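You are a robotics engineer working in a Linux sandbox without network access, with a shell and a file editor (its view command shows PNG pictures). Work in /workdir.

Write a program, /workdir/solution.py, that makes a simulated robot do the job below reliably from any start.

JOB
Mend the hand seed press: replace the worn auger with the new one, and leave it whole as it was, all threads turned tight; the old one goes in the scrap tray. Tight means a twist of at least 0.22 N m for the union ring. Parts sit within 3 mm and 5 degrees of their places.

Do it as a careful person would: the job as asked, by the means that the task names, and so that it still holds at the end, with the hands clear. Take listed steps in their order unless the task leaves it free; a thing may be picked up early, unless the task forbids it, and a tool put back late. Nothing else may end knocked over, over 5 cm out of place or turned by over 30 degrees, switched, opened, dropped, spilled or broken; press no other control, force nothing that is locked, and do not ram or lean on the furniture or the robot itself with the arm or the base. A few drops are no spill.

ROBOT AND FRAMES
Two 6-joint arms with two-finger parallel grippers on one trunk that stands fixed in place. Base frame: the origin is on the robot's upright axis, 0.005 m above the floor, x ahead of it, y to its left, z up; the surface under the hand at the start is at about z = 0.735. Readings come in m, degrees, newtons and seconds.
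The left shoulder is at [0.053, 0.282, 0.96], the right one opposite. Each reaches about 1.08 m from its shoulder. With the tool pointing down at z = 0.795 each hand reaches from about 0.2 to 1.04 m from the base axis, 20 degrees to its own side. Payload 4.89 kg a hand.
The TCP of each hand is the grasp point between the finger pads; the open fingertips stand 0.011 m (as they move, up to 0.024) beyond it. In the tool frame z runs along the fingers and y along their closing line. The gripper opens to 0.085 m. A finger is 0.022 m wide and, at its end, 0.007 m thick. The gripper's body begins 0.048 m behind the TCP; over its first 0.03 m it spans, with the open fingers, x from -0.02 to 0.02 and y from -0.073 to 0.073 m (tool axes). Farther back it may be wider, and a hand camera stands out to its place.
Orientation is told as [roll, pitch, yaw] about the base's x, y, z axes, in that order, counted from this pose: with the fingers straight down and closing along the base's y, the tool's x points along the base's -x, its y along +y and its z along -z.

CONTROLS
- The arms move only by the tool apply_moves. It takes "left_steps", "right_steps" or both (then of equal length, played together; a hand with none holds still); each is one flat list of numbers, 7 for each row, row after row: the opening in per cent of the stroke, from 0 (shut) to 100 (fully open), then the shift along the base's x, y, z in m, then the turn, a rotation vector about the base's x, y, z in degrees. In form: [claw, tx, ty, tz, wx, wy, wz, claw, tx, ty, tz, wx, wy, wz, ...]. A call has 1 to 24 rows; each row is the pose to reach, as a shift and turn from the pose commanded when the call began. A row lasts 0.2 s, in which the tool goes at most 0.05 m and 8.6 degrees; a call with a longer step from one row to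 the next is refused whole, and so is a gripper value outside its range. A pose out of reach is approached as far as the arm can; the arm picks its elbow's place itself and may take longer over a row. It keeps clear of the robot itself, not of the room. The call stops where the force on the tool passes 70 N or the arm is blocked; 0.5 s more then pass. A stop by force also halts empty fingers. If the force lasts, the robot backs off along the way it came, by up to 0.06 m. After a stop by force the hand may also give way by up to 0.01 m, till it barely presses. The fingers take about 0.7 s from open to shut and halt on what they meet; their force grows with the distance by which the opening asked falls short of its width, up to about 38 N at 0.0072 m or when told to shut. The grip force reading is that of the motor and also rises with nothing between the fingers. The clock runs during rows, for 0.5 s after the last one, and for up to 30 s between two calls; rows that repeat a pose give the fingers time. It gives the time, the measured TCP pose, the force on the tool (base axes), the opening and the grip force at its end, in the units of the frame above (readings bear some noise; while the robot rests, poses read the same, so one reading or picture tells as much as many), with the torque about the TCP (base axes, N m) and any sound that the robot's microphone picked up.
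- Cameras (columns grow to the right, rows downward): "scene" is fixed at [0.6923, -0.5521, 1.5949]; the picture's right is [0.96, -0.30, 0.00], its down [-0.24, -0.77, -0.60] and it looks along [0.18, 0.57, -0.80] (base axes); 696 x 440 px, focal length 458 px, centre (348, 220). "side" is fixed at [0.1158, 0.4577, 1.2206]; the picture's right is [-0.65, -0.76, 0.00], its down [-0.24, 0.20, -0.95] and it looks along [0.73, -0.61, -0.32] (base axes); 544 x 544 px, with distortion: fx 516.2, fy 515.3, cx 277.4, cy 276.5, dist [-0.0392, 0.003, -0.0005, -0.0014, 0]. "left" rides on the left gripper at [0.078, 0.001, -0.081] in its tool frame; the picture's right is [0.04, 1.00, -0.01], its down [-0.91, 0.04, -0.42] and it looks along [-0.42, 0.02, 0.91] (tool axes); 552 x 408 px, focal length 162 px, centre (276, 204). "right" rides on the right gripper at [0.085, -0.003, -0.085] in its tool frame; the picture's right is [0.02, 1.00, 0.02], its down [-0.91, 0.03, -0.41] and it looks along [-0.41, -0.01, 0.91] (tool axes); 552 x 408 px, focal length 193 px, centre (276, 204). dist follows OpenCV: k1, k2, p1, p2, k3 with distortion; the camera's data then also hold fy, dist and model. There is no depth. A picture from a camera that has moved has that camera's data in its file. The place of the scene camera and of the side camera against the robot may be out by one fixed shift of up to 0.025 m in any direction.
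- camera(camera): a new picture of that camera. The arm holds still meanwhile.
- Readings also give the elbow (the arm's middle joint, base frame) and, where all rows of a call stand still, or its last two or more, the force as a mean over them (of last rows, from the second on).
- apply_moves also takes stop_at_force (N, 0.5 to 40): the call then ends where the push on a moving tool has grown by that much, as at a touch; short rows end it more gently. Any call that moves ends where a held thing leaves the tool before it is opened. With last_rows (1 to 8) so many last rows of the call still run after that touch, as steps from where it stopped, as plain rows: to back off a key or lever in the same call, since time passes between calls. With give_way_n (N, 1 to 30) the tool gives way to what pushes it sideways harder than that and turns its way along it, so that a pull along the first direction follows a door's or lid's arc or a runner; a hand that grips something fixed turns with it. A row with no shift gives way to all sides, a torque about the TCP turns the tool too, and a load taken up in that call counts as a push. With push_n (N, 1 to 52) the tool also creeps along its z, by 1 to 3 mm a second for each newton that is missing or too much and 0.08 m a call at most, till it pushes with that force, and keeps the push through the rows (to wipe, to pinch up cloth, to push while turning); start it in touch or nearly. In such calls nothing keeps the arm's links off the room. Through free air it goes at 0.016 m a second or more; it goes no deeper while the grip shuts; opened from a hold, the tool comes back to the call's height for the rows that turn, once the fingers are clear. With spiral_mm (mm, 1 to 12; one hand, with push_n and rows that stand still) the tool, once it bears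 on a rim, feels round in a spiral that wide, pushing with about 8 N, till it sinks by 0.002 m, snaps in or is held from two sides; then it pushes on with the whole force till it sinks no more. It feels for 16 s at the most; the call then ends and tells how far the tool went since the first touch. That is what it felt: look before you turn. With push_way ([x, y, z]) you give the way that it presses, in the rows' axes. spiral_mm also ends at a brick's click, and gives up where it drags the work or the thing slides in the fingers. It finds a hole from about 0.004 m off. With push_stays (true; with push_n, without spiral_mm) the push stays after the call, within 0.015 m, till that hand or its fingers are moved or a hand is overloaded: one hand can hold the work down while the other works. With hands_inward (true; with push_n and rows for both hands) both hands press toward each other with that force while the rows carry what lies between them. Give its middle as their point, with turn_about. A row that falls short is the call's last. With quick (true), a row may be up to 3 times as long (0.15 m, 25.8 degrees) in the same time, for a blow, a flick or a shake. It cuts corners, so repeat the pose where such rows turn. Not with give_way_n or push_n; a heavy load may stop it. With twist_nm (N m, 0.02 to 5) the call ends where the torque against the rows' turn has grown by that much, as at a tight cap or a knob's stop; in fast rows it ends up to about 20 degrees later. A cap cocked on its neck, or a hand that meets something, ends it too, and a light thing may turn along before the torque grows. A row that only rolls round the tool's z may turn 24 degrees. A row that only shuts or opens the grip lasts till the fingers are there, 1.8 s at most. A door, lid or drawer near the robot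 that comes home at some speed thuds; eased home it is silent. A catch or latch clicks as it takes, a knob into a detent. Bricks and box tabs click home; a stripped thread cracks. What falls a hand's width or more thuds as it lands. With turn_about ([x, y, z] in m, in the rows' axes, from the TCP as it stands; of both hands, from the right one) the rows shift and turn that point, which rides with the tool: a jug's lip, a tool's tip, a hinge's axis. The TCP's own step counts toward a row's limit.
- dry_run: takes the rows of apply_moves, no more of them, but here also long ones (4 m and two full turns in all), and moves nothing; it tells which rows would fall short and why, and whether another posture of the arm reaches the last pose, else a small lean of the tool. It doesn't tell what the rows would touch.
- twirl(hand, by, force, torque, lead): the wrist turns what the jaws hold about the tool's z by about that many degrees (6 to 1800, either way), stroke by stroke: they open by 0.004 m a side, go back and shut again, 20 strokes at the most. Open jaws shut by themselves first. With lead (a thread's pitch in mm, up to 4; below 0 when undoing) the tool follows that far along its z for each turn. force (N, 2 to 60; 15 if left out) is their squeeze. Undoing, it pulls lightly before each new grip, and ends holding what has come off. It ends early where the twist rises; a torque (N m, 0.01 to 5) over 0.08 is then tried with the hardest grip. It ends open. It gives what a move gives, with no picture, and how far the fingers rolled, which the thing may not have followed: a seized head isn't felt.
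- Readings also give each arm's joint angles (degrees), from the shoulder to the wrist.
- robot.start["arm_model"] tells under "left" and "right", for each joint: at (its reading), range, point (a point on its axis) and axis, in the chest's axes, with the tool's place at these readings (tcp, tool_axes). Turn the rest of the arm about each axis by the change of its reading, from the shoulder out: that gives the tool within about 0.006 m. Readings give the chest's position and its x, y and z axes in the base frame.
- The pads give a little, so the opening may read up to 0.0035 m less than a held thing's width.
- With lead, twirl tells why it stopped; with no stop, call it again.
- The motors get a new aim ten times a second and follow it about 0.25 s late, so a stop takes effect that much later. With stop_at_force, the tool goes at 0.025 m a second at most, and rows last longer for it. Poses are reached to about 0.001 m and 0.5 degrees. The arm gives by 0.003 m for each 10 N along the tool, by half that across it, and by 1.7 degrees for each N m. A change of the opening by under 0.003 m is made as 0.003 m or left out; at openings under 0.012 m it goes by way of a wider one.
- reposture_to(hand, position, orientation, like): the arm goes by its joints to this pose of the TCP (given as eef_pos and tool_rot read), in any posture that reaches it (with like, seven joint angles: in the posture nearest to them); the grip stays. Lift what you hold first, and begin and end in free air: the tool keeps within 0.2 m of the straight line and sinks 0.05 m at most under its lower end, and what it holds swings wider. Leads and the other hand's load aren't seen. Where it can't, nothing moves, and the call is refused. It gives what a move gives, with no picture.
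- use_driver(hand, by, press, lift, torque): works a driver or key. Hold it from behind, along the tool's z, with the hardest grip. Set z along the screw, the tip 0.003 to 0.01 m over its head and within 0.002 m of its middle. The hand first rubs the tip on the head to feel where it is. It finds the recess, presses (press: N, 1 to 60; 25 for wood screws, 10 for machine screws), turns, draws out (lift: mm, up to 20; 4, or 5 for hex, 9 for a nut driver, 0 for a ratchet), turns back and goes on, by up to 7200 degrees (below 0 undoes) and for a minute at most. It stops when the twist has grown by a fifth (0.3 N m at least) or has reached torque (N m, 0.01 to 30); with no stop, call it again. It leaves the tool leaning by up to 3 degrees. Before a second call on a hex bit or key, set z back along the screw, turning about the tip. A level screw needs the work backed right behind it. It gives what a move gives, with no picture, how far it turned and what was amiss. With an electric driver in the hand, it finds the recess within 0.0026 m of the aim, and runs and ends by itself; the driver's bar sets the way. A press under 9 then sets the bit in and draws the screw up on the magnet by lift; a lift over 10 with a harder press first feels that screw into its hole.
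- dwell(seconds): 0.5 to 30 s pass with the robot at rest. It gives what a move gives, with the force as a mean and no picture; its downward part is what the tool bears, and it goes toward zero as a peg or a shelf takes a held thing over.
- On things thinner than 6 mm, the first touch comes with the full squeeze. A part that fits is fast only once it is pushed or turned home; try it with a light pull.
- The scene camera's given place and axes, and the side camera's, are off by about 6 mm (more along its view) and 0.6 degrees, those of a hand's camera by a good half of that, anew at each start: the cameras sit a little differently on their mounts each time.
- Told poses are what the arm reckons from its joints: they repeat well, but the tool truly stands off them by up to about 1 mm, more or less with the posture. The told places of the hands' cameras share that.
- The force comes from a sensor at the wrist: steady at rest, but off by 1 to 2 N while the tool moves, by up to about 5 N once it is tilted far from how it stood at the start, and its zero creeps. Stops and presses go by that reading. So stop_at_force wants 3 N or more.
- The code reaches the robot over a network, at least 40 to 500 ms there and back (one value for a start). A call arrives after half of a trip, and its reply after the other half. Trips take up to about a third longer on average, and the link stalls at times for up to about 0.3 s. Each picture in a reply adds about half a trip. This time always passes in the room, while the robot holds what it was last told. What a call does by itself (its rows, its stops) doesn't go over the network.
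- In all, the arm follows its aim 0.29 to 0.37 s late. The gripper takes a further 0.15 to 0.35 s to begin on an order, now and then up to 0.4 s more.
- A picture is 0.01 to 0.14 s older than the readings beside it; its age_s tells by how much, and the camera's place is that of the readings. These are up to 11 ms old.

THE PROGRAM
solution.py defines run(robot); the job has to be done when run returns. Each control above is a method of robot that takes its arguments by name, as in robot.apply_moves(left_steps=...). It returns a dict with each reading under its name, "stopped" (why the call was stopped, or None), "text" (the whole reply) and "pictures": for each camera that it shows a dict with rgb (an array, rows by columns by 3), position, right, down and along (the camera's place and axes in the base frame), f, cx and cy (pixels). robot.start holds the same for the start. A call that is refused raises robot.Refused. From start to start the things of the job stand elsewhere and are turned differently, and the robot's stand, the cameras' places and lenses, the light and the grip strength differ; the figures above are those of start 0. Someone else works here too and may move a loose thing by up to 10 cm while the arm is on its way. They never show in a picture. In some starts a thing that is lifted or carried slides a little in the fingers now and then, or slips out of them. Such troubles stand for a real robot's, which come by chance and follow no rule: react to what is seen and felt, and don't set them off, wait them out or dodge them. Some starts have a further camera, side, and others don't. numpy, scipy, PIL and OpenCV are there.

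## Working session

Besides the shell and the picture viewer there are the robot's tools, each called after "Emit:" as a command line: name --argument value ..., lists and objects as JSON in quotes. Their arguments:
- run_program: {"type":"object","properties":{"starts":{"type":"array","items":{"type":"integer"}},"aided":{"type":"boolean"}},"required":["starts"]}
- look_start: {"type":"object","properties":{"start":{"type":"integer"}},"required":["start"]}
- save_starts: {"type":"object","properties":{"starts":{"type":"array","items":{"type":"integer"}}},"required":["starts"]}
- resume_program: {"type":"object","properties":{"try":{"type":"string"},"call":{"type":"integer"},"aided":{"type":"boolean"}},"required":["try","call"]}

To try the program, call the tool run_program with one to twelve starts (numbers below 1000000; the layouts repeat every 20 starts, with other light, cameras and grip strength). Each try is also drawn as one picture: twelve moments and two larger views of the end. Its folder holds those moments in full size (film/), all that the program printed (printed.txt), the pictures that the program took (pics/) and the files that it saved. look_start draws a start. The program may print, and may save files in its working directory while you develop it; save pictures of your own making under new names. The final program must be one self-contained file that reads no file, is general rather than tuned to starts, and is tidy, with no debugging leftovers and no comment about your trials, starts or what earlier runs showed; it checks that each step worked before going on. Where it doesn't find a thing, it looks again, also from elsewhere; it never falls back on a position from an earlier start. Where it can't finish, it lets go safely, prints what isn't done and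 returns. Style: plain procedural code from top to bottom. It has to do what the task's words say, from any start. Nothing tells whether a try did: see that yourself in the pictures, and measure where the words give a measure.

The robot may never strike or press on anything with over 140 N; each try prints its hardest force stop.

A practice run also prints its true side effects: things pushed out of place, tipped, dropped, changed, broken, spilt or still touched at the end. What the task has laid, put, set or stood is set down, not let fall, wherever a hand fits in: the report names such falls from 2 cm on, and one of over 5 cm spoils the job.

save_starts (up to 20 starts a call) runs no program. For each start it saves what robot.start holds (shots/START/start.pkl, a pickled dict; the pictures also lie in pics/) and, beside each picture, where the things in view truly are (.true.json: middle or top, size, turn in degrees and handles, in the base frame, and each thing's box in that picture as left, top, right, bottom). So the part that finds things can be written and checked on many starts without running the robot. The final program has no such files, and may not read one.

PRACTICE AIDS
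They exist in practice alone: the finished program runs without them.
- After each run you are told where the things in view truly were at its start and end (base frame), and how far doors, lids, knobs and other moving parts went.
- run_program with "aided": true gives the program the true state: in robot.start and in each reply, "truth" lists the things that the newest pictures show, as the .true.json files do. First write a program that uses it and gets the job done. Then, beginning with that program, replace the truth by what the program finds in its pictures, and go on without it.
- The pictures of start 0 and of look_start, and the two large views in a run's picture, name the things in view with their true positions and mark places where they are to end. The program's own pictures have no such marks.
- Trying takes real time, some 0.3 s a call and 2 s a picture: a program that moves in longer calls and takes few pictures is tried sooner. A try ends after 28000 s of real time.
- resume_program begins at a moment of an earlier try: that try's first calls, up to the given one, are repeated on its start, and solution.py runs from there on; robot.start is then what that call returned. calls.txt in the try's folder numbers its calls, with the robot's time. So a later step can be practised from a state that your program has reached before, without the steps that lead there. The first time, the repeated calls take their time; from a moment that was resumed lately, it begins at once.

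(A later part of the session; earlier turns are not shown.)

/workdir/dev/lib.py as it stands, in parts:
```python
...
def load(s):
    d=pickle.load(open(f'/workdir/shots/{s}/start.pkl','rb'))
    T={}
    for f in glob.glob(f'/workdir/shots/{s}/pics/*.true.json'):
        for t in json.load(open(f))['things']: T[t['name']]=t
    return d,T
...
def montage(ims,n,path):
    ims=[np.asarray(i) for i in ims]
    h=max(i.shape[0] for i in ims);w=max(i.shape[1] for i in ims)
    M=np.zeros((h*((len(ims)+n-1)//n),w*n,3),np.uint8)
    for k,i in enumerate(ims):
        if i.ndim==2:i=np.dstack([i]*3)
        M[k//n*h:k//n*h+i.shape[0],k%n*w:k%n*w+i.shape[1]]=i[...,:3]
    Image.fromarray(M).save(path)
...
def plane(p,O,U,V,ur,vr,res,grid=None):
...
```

```bash
cd /workdir && f(){ sed -E 's/ +/ /g; s/\[\[0[^]]*\], \[0[^]]*\], /[/' | cut -c1-${1:-170}; }; for s in 20 4; do echo == $s; sed -n '/^ndown/,/^nseat/p' runs/009_start$s/log.txt | f; done; for s in 20 7; do echo == $s; sed -n '/^tight/,$p' runs/009_start$s/log.txt | f 130; done; grep -m2 '^!!' runs/009_start2/log.txt | cut -c120-; grep -m1 '^!!' runs/009_start7/log.txt | cut -c120-
```

```text
== 20
ndown 229.1 l [0.7737, 0.0456, 0.8745] e [0.4 0.3 0. ] [ 0.2 -0.1 0.3] F [1.4, 1.3, -1.2] M [-0.01, 0.1, -0.14] g 0.0232 28.8 stopped in row 18 (left hand): F
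 H n5 229.1 new auger [ 0. -1. -39.] 0 129.0 gap 0.0232 28.8 [1.4, 1.3, -1.2]
 T new auger [129.0, 0, [0.765, 0.908]]
seat z 0.862904046360607
preload 230.4 l [0.7735, 0.0456, 0.8745] e [0.2 0.3 1.5] [ 0.1 -0.2 0.2] F [1.3, 1.7, 3.0] M [-0.03, 0.12, -0.15] g 0.0232 28.5
nturn 233.3 l [0.773, 0.0457, 0.8743] e [0.1 0.7 1.3] [ 0.2 0.2 -0. ] F [1.1, 3.2, 0.2] M [0.07, 0.06, -0.12] g 0.0232 28.7
 T new auger [150.0, 1, [0.764, 0.908]]
nturn 236.2 l [0.7726, 0.0453, 0.8732] e [0. 0.8 0.2] [-0. 0.1 0. ] F [0.4, 2.0, -3.6] M [-0.05, 0.04, -0.12] g 0.0232 28.9
 T new auger [172.0, 1, [0.763, 0.907]]
nturn 239.1 l [0.7724, 0.0445, 0.8736] e [-0.1 0.6 0.6] [-0. 0.1 -0.1] F [1.2, 1.1, -3.6] M [0.0, -0.08, -0.07] g 0.0232 28.6
 T new auger [-166.0, 1, [0.763, 0.907]]
nturn 242.0 l [0.7726, 0.0434, 0.8744] e [-0. 0. 1.4] [ 0.1 0. -0.1] F [0.8, 0.2, -1.4] M [0.08, -0.04, -0.01] g 0.0232 28.6
 T new auger [-144.0, 1, [0.764, 0.908]]
nturn 245.0 l [0.7728, 0.0426, 0.8743] e [-0.2 -0.3 1.3] [ 0.1 -0.1 -0. ] F [1.1, -0.1, -1.6] M [0.1, -0.05, 0.05] g 0.0232 29.3
 T new auger [-122.0, 1, [0.764, 0.908]]
nseat 246.6 l [0.773, 0.0425, 0.8743] e [ 0. -0.4 0. ] [ 0.1 -0. -0.1] F [1.1, -0.1, -3.7] M [0.16, -0.02, 0.06] g 0.0232 28.9 stopped in row 4 (left hand): F
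== 4
ndown 275.7 l [0.7546, 0.0462, 0.8632] e [ 0.3 -0.1 0. ] [-0. -0.2 -0. ] F [0.4, 0.0, -3.1] M [-0.04, -0.01, 0.02] g 0.0221 38.9 stopped in row 18 (left hand): F
 H n5 275.7 new auger [ 0. -1. -32.] 0 116.0 gap 0.0221 38.9 [0.4, 0.0, -3.1]
 T new auger [116.0, 0, [0.764, 0.897]]
seat z 0.8530085239725474
preload 277.4 l [0.7547, 0.0462, 0.8632] e [ 0.4 -0.1 1.5] [-0. -0.2 -0. ] F [-0.1, 0.1, 1.0] M [0.02, 0.03, 0.03] g 0.0221 38.3
nturn 280.3 l [0.7541, 0.0459, 0.8636] e [ 0.2 -0.1 1.9] [ 0.1 -0.3 -0.1] F [0.8, -0.3, 2.7] M [-0.18, -0.15, 0.0] g 0.0221 38.9
 T new auger [138.0, 0, [0.764, 0.898]]
nturn 283.5 l [0.7536, 0.0454, 0.8631] e [ 0. -0.1 1.4] [ 0.1 -0.5 0. ] F [1.8, 1.5, 1.5] M [0.02, -0.27, 0.05] g 0.0221 38.6
 T new auger [160.0, 1, [0.764, 0.897]]
nturn 286.8 l [0.7534, 0.0455, 0.8614] e [-0.1 0.6 -0.3] [ 0.1 -0.1 -0.2] F [0.7, 0.2, -4.4] M [0.0, -0.18, 0.07] g 0.0221 38.7
 T new auger [-178.0, 0, [0.762, 0.895]]
nturn 290.0 l [0.7536, 0.0439, 0.8631] e [-0. -0.5 1.4] [ 0.3 -0.3 -0.1] F [0.8, 1.2, 1.6] M [0.15, -0.22, 0.04] g 0.0221 38.6
 T new auger [-156.0, 1, [0.764, 0.897]]
nturn 293.2 l [0.754, 0.0434, 0.8636] e [ 0. -0.5 1.9] [ 0.1 -0.1 -0.1] F [1.3, 1.8, 2.7] M [0.05, -0.25, 0.01] g 0.0221 39.1
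 T new auger [-134.0, 1, [0.764, 0.898]]
nseat 295.2 l [0.7538, 0.0432, 0.8636] e [-0.2 -0.7 0. ] [ 0.3 -0.2 0. ] F [0.8, 0.8, 0.5] M [0.04, -0.24, 0.04] g 0.0221 38.8 stopped in row 4 (left hand): F
== 20
tight 950 400.2 r [0.7681, 0.0457, 0.8243] e [0. 0. 0.] [0. 0. 0.] F [2.6, 0.4, 1.5] M [0.08, 0.41, 0.05] g 0.06 27.4 stopped in r
 T union ring [-79.0, 0, [0.801, 0.823]]
zero 406.4 r [0.7726, 0.0371, 0.8241] e [ 0.3 -0.7 -0.6] [0. 0.1 0.3] F [-1.6, -4.9, 1.4] M [0.25, -0.06, -0.04] g 0.0736 0.0
gripped 409.7 r [0.7716, 0.0375, 0.8239] e [-0.7 -0.3 -0.8] [0. 0.1 0.4] F [-5.2, -5.5, 1.8] M [0.25, -0.13, -0.01] g 0.0612 28.7
t 411.6 r [0.7716, 0.0377, 0.824] e [-0.6 -0.2 -0.7] [0. 0.2 1.4] F [-4.6, -5.0, 1.9] M [0.16, -0.05, 0.63] g 0.0612 28.6
t 413.6 r [0.7715, 0.0385, 0.8242] e [-0.5 0.6 -0.5] [0.1 0.3 1.7] F [-3.8, -4.3, 1.5] M [0.26, -0.01, 0.7] g 0.0612 28.6
t 415.5 r [0.7712, 0.0375, 0.8242] e [-0.7 -0.5 -0.5] [0.2 0.1 1.2] F [-7.0, -5.6, 1.5] M [0.19, -0.08, 0.48] g 0.0612 28.8
t 417.4 r [0.7711, 0.0379, 0.8244] e [-0.6 -0.1 -0.3] [-0.1 0.2 0.9] F [-5.4, -4.1, 1.8] M [0.23, 0.12, 0.47] g 0.0612 29.0
t 419.3 r [0.7707, 0.0374, 0.8244] e [-0.9 -0.7 -0.3] [-0.2 0.3 1.2] F [-6.5, -6.3, 1.9] M [0.13, 0.02, 0.53] g 0.0612 29.0
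t 421.3 r [0.7702, 0.0368, 0.8245] e [-1.2 -1.4 -0.2] [-0.2 0.4 1.2] F [-7.3, -8.1, 1.8] M [0.17, 0.04, 0.52] g 0.0612 29.4
t 423.2 r [0.7702, 0.0373, 0.8246] e [-1. -0.9 -0.1] [0.2 0.3 1. ] F [-6.2, -8.0, 1.8] M [0.25, 0.18, 0.44] g 0.0608 27.7
t 425.1 r [0.7698, 0.0371, 0.8246] e [-1.3 -1.2 -0.1] [0.1 0.4 0.8] F [-6.2, -7.7, 2.1] M [0.14, 0.05, 0.38] g 0.0608 28.2
 T union ring [-79.0, 0, [0.801, 0.823]]
== 7
tight 50.0 407.1 r [0.8269, 0.1075, 0.8311] e [0. 0. 0.] [0. 0. 0.] F [0.7, -1.1, 2.0] M [-0.09, -0.01, -0.12] g 0.054 40.6 stoppe
 T union ring [62.0, 0, [0.808, 0.829]]
zero 413.4 r [0.83, 0.1055, 0.8318] e [ 0.3 -0.1 0.6] [-0.1 0.2 0.2] F [-2.7, 1.5, 2.0] M [-0.31, -0.22, -0.33] g 0.0675 0.2
gripped 417.6 r [0.83, 0.1054, 0.8318] e [ 0.3 -0.2 0.6] [-0.1 0.2 0.2] F [-2.8, 1.5, 1.6] M [-0.27, -0.23, -0.34] g 0.0551 41.3
t 419.8 r [0.8298, 0.1054, 0.8318] e [ 0.3 -0.2 0.6] [-0.1 0.2 0.3] F [-1.8, 1.1, 1.4] M [-0.22, -0.2, -0.26] g 0.0551 41.4
t 421.9 r [0.8296, 0.1054, 0.8318] e [ 0.3 -0.2 0.6] [-0.1 0.3 0.3] F [-2.2, 1.9, 2.3] M [-0.36, -0.23, -0.31] g 0.0551 41.6
t 424.1 r [0.8295, 0.1054, 0.8318] e [ 0.3 -0.3 0.6] [-0.1 0.3 0.2] F [-1.9, 1.0, 2.0] M [-0.27, -0.18, -0.26] g 0.0551 41.2
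t 426.3 r [0.8291, 0.1055, 0.8317] e [ 0.1 -0.2 0.5] [-0.1 0.3 0.3] F [1.3, 0.9, 1.6] M [-0.24, -0.2, -0.27] g 0.0551 41.8
t 428.5 r [0.829, 0.1055, 0.8317] e [ 0.2 -0.2 0.5] [-0.1 0.3 0.3] F [0.8, 1.3, 1.8] M [-0.26, -0.2, -0.27] g 0.0551 41.1
t 430.7 r [0.8288, 0.1055, 0.8317] e [ 0.1 -0.2 0.5] [-0. 0.3 0.2] F [1.3, 1.7, 2.1] M [-0.33, -0.16, -0.25] g 0.0551 41.5
t 432.9 r [0.8286, 0.1055, 0.8317] e [ 0.1 -0.3 0.5] [-0. 0.3 0.1] F [1.2, 1.5, 1.9] M [-0.23, -0.13, -0.21] g 0.0551 40.8
t 435.1 r [0.8284, 0.1055, 0.8319] e [ 0. -0.3 0.7] [-0. 0.3 0.1] F [1.3, 1.2, 1.9] M [-0.26, -0.09, -0.2] g 0.0551 40.9
 T union ring [50.0, 0, [0.808, 0.829]]
0.022 38.9
g 0.022 38.7
.1
```

```bash
cd /workdir && grep -h '^overtray' runs/009_start2/log.txt | cut -c1-400; python3 - <<'E'
import sys;sys.path.insert(0,'dev')
from lib import *
import glob
for s in range(0,20):
    d,T=load(s);m=d['arm_model']
    if s%5==0: print([np.round([m[h]['point'][0][0],m[h]['point'][0][1],np.linalg.norm(np.array(m[h]['tcp'])-m[h]['point'][6])],4) for h in m])
ims=[]
for s in (0,3,6,14,15,19):
    d,T=load(s);c=T['union ring']['centre'];z=T['scrap']['top'][2]-.004
    a=plane(d['pictures']['left'],[0,0,z],[0,-1,0],[1,0,0],(-1.1,0),(.3,1.2),.0035,.1)
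    b=plane(d['pictures']['right'],[0,0,z],[0,-1,0],[1,0,0],(0,1.0),(.3,1.2),.0035,.1)
    ims.append(np.hstack([a,b]));print(s,c)
montage(ims,3,'dev/a.png')
p,S=pickle.load(open(glob.glob('runs/009_start2/x*_w3_*')[0],'rb'));print([k for k in S if k.startswith(('left','right'))==False], [k for k in S if 'left' in k])
E
```

```text
overtray 278.4 l [0.7398, -0.2566, 0.9556] e [ 2.4 37.  81. ] [-39.  -34.   37.2] F [-0.6, 1.1, -2.3] M [-0.13, -0.1, -0.02] g 0.022 38.7
[array([0.06  , 0.42  , 0.1421]), array([ 0.06 , -0.42 ,  0.142])]
[array([0.06  , 0.42  , 0.1421]), array([ 0.06 , -0.42 ,  0.142])]
[array([0.06  , 0.42  , 0.1421]), array([ 0.06  , -0.42  ,  0.1421])]
[array([0.06 , 0.42 , 0.142]), array([ 0.06 , -0.42 ,  0.142])]
0 [0.774, 0.044, 0.812]
3 [0.744, -0.066, 0.821]
6 [0.793, -0.056, 0.807]
14 [0.804, 0.154, 0.803]
15 [0.659, 0.175, 0.799]
19 [0.726, -0.008, 0.819]
['T', 'n', 'stopped', 'text', 'time', 'chest position', 'chest axes', 'truth', 'grip', 'cmd', 'taken'] ['left_eef_pos', 'left_tool_rot', 'left_ft_force', 'left_wrist_torque', 'left_finger_gap', 'left_finger_force', 'left_joint angles', 'left_elbow', "left joints allow a turn about the tool's z of", 'left_mean force', 'left hand out of reach, approached as far as the arm can']
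```

View /workdir/dev/a.png

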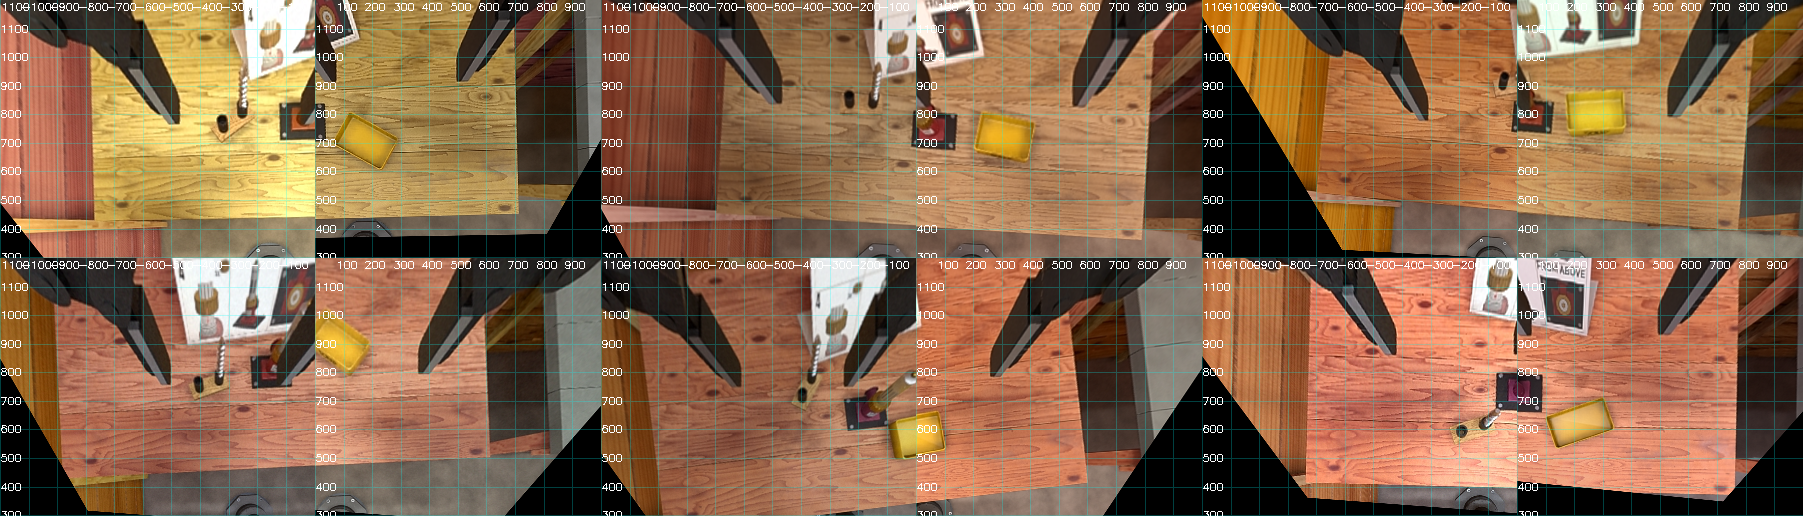

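```bash
cd /workdir; ls; ls dev runs; cat dev/lib.py; cat dev/base.py; cat dev/e6.py
```

```text
__pycache__
dev
pics
runs
shots
solution.py
start0
dev:
a.png
b.png
base.py
e1.py
e2.py
e3.py
e4.py
e5.py
e6.py
lib.py
m_scene0.png
m_scene1.png
m_side0.png
m_side1.png
mx.py
summ.py
t1.py
t2.py
t3.py

runs:
002_start5
003_start1
004_start1
005_start1
006_start1
008_start0
009_start2
009_start20
009_start3
009_start4
009_start5
009_start6
009_start7
009_start8
import pickle,json,glob,numpy as np,cv2
from PIL import Image
def load(s):
    d=pickle.load(open(f'/workdir/shots/{s}/start.pkl','rb'))
    T={}
    for f in glob.glob(f'/workdir/shots/{s}/pics/*.true.json'):
        for t in json.load(open(f))['things']: T[t['name']]=t
    return d,T
def proj(p,X):
    X=np.asarray(X,float)-np.asarray(p['position'])
    z=X@np.asarray(p['along']);x=X@np.asarray(p['right'])/z;y=X@np.asarray(p['down'])/z
    if 'dist' in p:
        k1,k2,p1,p2,k3=p['dist'];r2=x*x+y*y;g=1+k1*r2+k2*r2**2+k3*r2**3
        x,y=x*g+2*p1*x*y+p2*(r2+2*x*x),y*g+p1*(r2+2*y*y)+2*p2*x*y
    return np.stack([p['f']*x+p['cx'],p.get('fy',p['f'])*y+p['cy']],-1)
def montage(ims,n,path):
    ims=[np.asarray(i) for i in ims]
    h=max(i.shape[0] for i in ims);w=max(i.shape[1] for i in ims)
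    M=np.zeros((h*((len(ims)+n-1)//n),w*n,3),np.uint8)
    for k,i in enumerate(ims):
        if i.ndim==2:i=np.dstack([i]*3)
        M[k//n*h:k//n*h+i.shape[0],k%n*w:k%n*w+i.shape[1]]=i[...,:3]
    Image.fromarray(M).save(path)
def crop(p,X,half,size):
    uv=proj(p,X);z=(np.asarray(X)-p['position'])@p['along'];r=half*p['f']/z
    return Image.fromarray(p['rgb']).transform((size,size),Image.EXTENT,(uv[0]-r,uv[1]-r,uv[0]+r,uv[1]+r),Image.BICUBIC)
def plane(p,O,U,V,ur,vr,res,grid=None):
    us=np.arange(ur[0],ur[1],res);vs=np.arange(vr[1],vr[0],-res)
    X=np.asarray(O)+us[None,:,None]*np.asarray(U,float)+vs[:,None,None]*np.asarray(V,float)
    uv=(proj(p,X)-0.5).astype(np.float32)
    im=cv2.remap(p['rgb'],uv[...,0],uv[...,1],cv2.INTER_CUBIC)
    if grid:
        o=im.copy()
        for g in np.arange(np.ceil(ur[0]/grid),ur[1]/grid):
            x=int(round((g*grid-ur[0])/res));cv2.line(o,(x,0),(x,9999),(0,255,255),1)
        for g in np.arange(np.ceil(vr[0]/grid),vr[1]/grid):
            y=int(round((vr[1]-g*grid)/res));cv2.line(o,(0,y),(9999,y),(0,255,255),1)
        im=cv2.addWeighted(im,.75,o,.25,0)
        for g in np.arange(np.ceil(ur[0]/grid),ur[1]/grid):
            x=int(round((g*grid-ur[0])/res));cv2.putText(im,'%d'%round(g*grid*1000),(x-8,10),0,.35,(255,255,255))
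        for g in np.arange(np.ceil(vr[0]/grid),vr[1]/grid):
            y=int(round((vr[1]-g*grid)/res));cv2.putText(im,'%d'%round(g*grid*1000),(0,y+3),0,.35,(255,255,255))
    return im
def facing(p,O,ur,vr,res,grid=None):
    d=np.asarray(O)-p['position'];d[2]=0;d/=np.linalg.norm(d)
    return plane(p,O,[d[1],-d[0],0],[0,0,1],ur,vr,res,grid)
def X(run,n):
    return pickle.load(open(glob.glob(f'/workdir/runs/{run:03d}_*/x{n:03d}_*')[0],'rb'))
import numpy as np, pickle, os, sys
from scipy.spatial.transform import Rotation as Rot
np.set_printoptions(precision=4,suppress=True,linewidth=160)
R0=np.diag([-1.,1.,-1.])
S={}
def note(r):
    for k,v in r.items():
        if k not in('pictures',): S[k]=v
    for t in (r.get('truth') or []): S['T'][t['name']]=t
    return r
def init(robot):
    S['robot']=robot;S['T']={};S['n']=0;note(robot.start)
    S['grip']={h:(min(100,S[h+'_finger_gap']/.00085) if S[h+'_finger_force']<5 else 0) for h in('left','right')}
    S['cmd']={h:pose(h) for h in('left','right')}
def pose(h):
    return np.array(S[h+'_eef_pos']),Rot.from_euler('xyz',S[h+'_tool_rot'],degrees=True).as_matrix()@R0
def ori(az,tilt,roll=0):
    return Rot.from_euler('ZYZ',[az,-tilt,roll],degrees=True).as_matrix()@R0
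def show(h,tag=''):
    extra=[l[:260].replace('the force on the tool changed by as much as was asked; the commanded pose now lies on the row\'s line, as far along as the tool got','F').replace('the torque grew by the amount asked; the commanded pose is now the measured one','M') for l in S['text'].split('\n') if not l.startswith(('left','right','chest','time'))]
    p,R=pose(h);pc,Rc=S['cmd'][h]
    print(tag,S['time'],h[0],S[h+'_eef_pos'],'e',np.round((p-pc)*1000,1),np.round(np.degrees(Rot.from_matrix(R@Rc.T).as_rotvec()),1),'F',S[h+'_ft_force'],'M',S[h+'_wrist_torque'],'g',S[h+'_finger_gap'],S[h+'_finger_force'],*extra)
def move(h,p=None,R=None,grip=None,step=.04,turn=8,hold=0,**kw):
    p0,Ra=S['cmd'][h]
    p=p0 if p is None else np.asarray(p,float); R=Ra if R is None else R
    while True:
        p0,Ra=S['cmd'][h]
        d=p-p0;w=np.degrees(Rot.from_matrix(R@Ra.T).as_rotvec())
        n=max(1,int(np.ceil(max(np.linalg.norm(d)/step,np.linalg.norm(w)/turn))))
        m=min(n,24)
        r=rel(h,d*m/n,w*m/n,m,grip,min(hold,24-m),**kw)
        if n<=24 or r['stopped']:return r
def rel(h,d=(0,0,0),w=(0,0,0),n=1,grip=None,hold=0,**kw):
    if grip is not None:S['grip'][h]=grip
    d=np.array(d,float);w=np.array(w,float)
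    rows=[[S['grip'][h],*(d*min(k,n)/n),*(w*min(k,n)/n)] for k in range(1,n+hold+1)]
    r=note(S['robot'].apply_moves(**{h+'_steps':[float(x) for row in rows for x in row]},**kw))
    p0,Ra=S['cmd'][h];f=1
    if r['stopped']:
        p,R=pose(h)
        if np.linalg.norm(w)>3: f=np.degrees(Rot.from_matrix(R@Ra.T).as_rotvec())@w/(w@w)
        elif d@d>0: f=(p-p0)@d/(d@d)
    S['cmd'][h]=(p0+f*d,Rot.from_rotvec(np.radians(w*f)).as_matrix()@Ra)
    if 'push_n' in kw or 'now the measured' in (r['stopped'] or ''): S['cmd'][h]=pose(h)
    if any(k in r['text'] for k in ('sound','heard','thud','left the','leaves','blocked','short')): show(h,'!!')
    return r
def pic(c,tag=None):
    r=note(S['robot'].camera(camera=c));p=r['pictures'][c]
    S['n']+=1
    pickle.dump((p,{k:v for k,v in S.items() if k not in('robot','arm_model')}),open(f"x{S['n']:03d}_{tag or ''}_{c}.pkl",'wb'))
    return p
def truth(*names):
    for n in names:
        t=S['T'].get(n)
        print('   T',n,t and [v for k,v in t.items() if k not in('name','box')])
Z=np.array([0,0,1.])
PARK={'left':[.5,.42,1.05],'right':[.45,-.5,1.05]}
def radial(h,p):
    return np.degrees(np.arctan2(p[1]-(.28 if h=='left' else -.28),p[0]-.06))
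def held(h,name,tag):
    pic(h,tag);t=S['T'].get(name)
    if t: print('   H',tag,S['time'],name,np.round((np.array(t['centre'])-pose(h)[0])*1000),t['tilt'],t['yaw'],'gap',S[h+'_finger_gap'],S[h+'_finger_force'],S[h+'_ft_force'])
    if S[h+'_finger_gap']<.01:
        print('LOST',name);note(S['robot'].dwell(seconds=3));pic('scene');truth(*S['T']);raise StopIteration
def arc(h,c,ang,dz,n,hold=0,**kw):
    p0,Ra=S['cmd'][h];rows=[]
    for k in range(1,n+hold+1):
        f=min(k,n)/n;Q=Rot.from_rotvec(Z*np.radians(ang*f)).as_matrix()
        rows+=[S['grip'][h],*(Q@(p0-c)+c-p0+Z*dz*f),0,0,ang*f]
    r=note(S['robot'].apply_moves(**{h+'_steps':[float(x) for x in rows]},**kw))
    S['cmd'][h]=pose(h) if r['stopped'] or 'push_n' in kw else (Q@(p0-c)+c+Z*dz,Q@Ra)
    return r
def run(robot):
    out=sys.stdout;sys.stdout=open('log.txt','w',buffering=1)
    try: job(robot)
    except StopIteration: pass
    finally: sys.stdout=out
def job(robot):
    init(robot);T=S['T']
    c=np.array(T['union ring']['centre']);s=T['new auger']['size'][2]/.134;z0=c[2]-.072*s;c[2]=z0
    a=np.array(T['new auger']['centre'])
    move('left',PARK['left'],ori(0,0))
    h='right'
    move(h,[.66,-.08,1.05],ori(0,0),hold=1);pic(h,'survey');pic('scene','survey')
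    rr=radial(h,c)
    for az,t in((-75,35),(-30,15),(15,42),(70,35)):
        move(h,[c[0],c[1],.97],ori(rr+az,t),hold=1);show(h,'orb');pic(h,'orbit')
    aaz=np.degrees(np.arctan2(c[1]-a[1],c[0]-a[0]))
    lo=max(-10,aaz+63);hi=max(85,lo+50)
    op=(.057*s+.012)/.085*100
    def ringpose(az,z):
        R=ori(az,53);return c+Z*z-.008*R[:,2],R
    zr=.072*s+.005
    p,R=ringpose((lo+hi)/2,zr)
    move(h,p-.12*R[:,2]+Z*.06,R);move(h,p-.07*R[:,2],R,hold=1);pic(h,'ringpre');move(h,p,R,step=.02,grip=op,hold=1);pic(h,'ringat');show(h,'at')
    turned=0
    while turned<2000:
        az=pose(h)[1][:,2];az=np.degrees(np.arctan2(az[1],az[0]))
        arc(h,c,lo-az,0,int(abs(lo-az)/8)+1)
        move(h,*ringpose(lo,zr));rel(h,grip=0)
        dz=.002*s*(hi-lo)/360
        arc(h,c,hi-lo,dz,int((hi-lo)/8)+1);zr+=dz;turned+=hi-lo
        if turned<200:show(h,'stroke')
        if turned>450:
            zz=pose(h)[0][2];rel(h,d=Z*.004,n=3,hold=1);up=pose(h)[0][2]-zz;show(h,f'pull {turned:.0f} {up:.4f}')
            rel(h,d=-Z*.004,n=3)
            if up>.0025: break
        rel(h,grip=op)
    rel(h,grip=op);pic(h,'ringfree');truth('union ring','new auger','scrap')
    arc(h,c,(lo-hi)/2,0,7);p,R=S['cmd'][h];move(h,p-.07*R[:,2],R)
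    azb=max(rr,lo);Rb=ori(azb,30);pb=c+Z*(.178*s-.040)-.003*Rb[:,2]
    move(h,pb-.06*ori(azb,70)[:,2],Rb);move(h,pb,Rb,hold=1);pic(h,'barrelopen');rel(h,grip=0);show(h,'bgrip');held(h,'press barrel','bgrip')
    rel(h,d=Z*.02,n=6,stop_at_force=15);show(h,'blift');held(h,'press barrel','b1')
    move(h,pb+Z*.115,step=.015);held(h,'press barrel','b2')
    move(h,PARK[h]);held(h,'press barrel','bpark')
    h='left'
    rl=radial(h,c)
    for az,t in((-70,35),(-15,42),(30,15),(75,35)):
        move(h,[c[0],c[1],.95],ori(rl+az,t),hold=1);show(h,'orb');pic(h,'orbitL')
    truth('worn auger','new auger','scrap')
    azw=max(rl,aaz+58);Rw=ori(azw,55);pw=c+Z*(.073*s+.024)-.008*Rw[:,2]
    move(h,pw-.1*Rw[:,2]+Z*.06,Rw,grip=60);move(h,pw-.05*Rw[:,2],Rw);move(h,pw,Rw,hold=1);pic(h,'wopen');show(h,'wopen');rel(h,grip=0);show(h,'wgrip');held(h,'worn auger','wgrip')
    rel(h,d=Z*.02,n=6,stop_at_force=15);show(h,'wlift');held(h,'worn auger','w1')
    move(h,pw+Z*.17,step=.02);held(h,'worn auger','w2');pic('scene');truth('scrap')
    t=np.array(T['scrap']['top']);ty=T['scrap']['yaw']
    ty=ty if ty>-100 else ty+180
    Rt=ori(ty,-35);u=np.array([np.cos(np.radians(ty)),np.sin(np.radians(ty)),0])
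    pt=t+u*(.024-.011*s)-.008*Rt[:,2]
    move(h,[pt[0],pt[1],.95],ori(ty/2,10));move(h,pt+Z*.13,Rt,hold=1);show(h,'overtray');held(h,'worn auger','w3');truth('scrap')
    t2=np.array(T['scrap']['top']);pt+=t2-t
    move(h,pt+Z*.05,Rt,hold=1);held(h,'worn auger','w4');truth('scrap')
    rel(h,d=-Z*.05,n=16,stop_at_force=4);show(h,'wdown');held(h,'worn auger','w5')
    rel(h,grip=45);rel(h,d=Z*.12,n=5);pic(h,'laid');truth('worn auger','scrap','new auger')
    move(h,[.62,.1,1.0],ori(0,10),grip=100);pic(h,'surveyL');pic('scene');truth('new auger')
    a=np.array(T['new auger']['centre']);ra=radial(h,a)
    for az,t in((70,35),(25,25),(-20,42),(-65,35)):
        move(h,[a[0],a[1],.94],ori(ra+az,t),hold=1);show(h,'orb');pic(h,'orbitA')
    truth('new auger')
    for attempt in range(3):
      try:
        for k in range(3):
            a=np.array(T['new auger']['centre']);Rn=ori(ra,30);pn=a+Z*(.067*s-.036)-.003*Rn[:,2]
            move(h,pn+Z*.08,Rn,grip=70,hold=1);pic(h,'npre')
            if np.linalg.norm(a-T['new auger']['centre'])>.002:print('MOVED');truth('new auger','auger holder');continue
            move(h,pn,Rn,step=.02,hold=1);pic(h,'nopen');truth('new auger');break
        show(h,'nopen');rel(h,grip=0);show(h,'ngrip');held(h,'new auger','ngrip')
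        rel(h,d=Z*.02,n=6,stop_at_force=15);show(h,'nlift');held(h,'new auger','n1')
        move(h,pn+Z*.10,step=.02);held(h,'new auger','n2')
        R=ori(rl-45,30);p=c+Z*(.151*s-.036)-.003*R[:,2]
        move(h,p+Z*.09,R,hold=1);held(h,'new auger','n3')
        move(h,p+Z*.065,R,hold=1);held(h,'new auger','n4')
        break
      except StopIteration:
        truth('new auger')
        if T['new auger']['tilt']>10:
            a=np.array(T['new auger']['centre']);ra=radial(h,a)
            move(h,[.62,.1,1.0],ori(0,10),grip=100);pic(h,'lostL')
            for az,t in((70,35),(25,25),(-20,42),(-65,35)):
                move(h,[a[0],a[1],.94],ori(ra+az,t),hold=1);pic(h,'lostorbit')
            raise
    rel(h,d=-Z*.07,n=20,stop_at_force=4);show(h,'ndown');held(h,'new auger','n5');truth('new auger');print('seat z',p[2])
    rel(h,d=-Z*.0015,hold=1);show(h,'preload')
    for k in range(5):
        r=arc(h,c,22,0,10,twist_nm=.15);show(h,'nturn');pic(h,'nturn');truth('new auger')
        if r['stopped']:break
    rel(h,d=-Z*.02,n=10,stop_at_force=8);show(h,'nseat');held(h,'new auger','n6')
    rel(h,grip=70);pic(h,'nin');truth('new auger')
    rel(h,d=Z*.09,n=4);move(h,PARK[h],ori(0,0))
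    h='right'
    held(h,'press barrel','bpark2')
    move(h,pb+Z*.125,Rb,hold=1);held(h,'press barrel','b3')
    move(h,pb+Z*.095,Rb,hold=1);held(h,'press barrel','b4')
    rel(h,d=-Z*.1,n=24,stop_at_force=7);show(h,'bdown');print('bz',pb[2]);held(h,'press barrel','b5')
    rel(h,grip=op);pic(h,'bin');truth('press barrel','union ring')
    move(h,pb-.06*ori(azb,70)[:,2],Rb)
    zr=.080*s+.005
    p,R=ringpose((lo+hi)/2,zr)
    move(h,p-.07*R[:,2],R);move(h,p,R,step=.02)
    turned=0
    while turned<2000:
        az=pose(h)[1][:,2];az=np.degrees(np.arctan2(az[1],az[0]))
        arc(h,c,hi-az,0,int(abs(hi-az)/8)+1)
        move(h,*ringpose(hi,zr));rel(h,grip=0)
        dz=.002*s*(hi-lo)/360
        r=arc(h,c,lo-hi,-dz-.0005,int((hi-lo)/5)+1,twist_nm=.3);zr-=dz;turned+=hi-lo
        if r['stopped']:show(h,f'tight {turned}');break
        rel(h,grip=op)
    rel(h,grip=op);pic(h,'ringtight');truth('union ring')
    az=pose(h)[1][:,2];az=np.degrees(np.arctan2(az[1],az[0]))
    arc(h,c,hi-10-az,0,int(abs(hi-10-az)/8)+1);move(h,*ringpose(hi-10,zr),hold=4);show(h,'zero');rel(h,grip=0);rel(h,hold=3);show(h,'gripped')
    for k in range(8):
        arc(h,c,-1.5,0,2,hold=4);show(h,'t')
        if S[h+'_wrist_torque'][2]<-.6:break
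    rel(h,grip=op);pic(h,'ringtight');truth('union ring')
    p,R=S['cmd'][h];move(h,p-.1*R[:,2]);move(h,PARK[h]);pic('scene')
```

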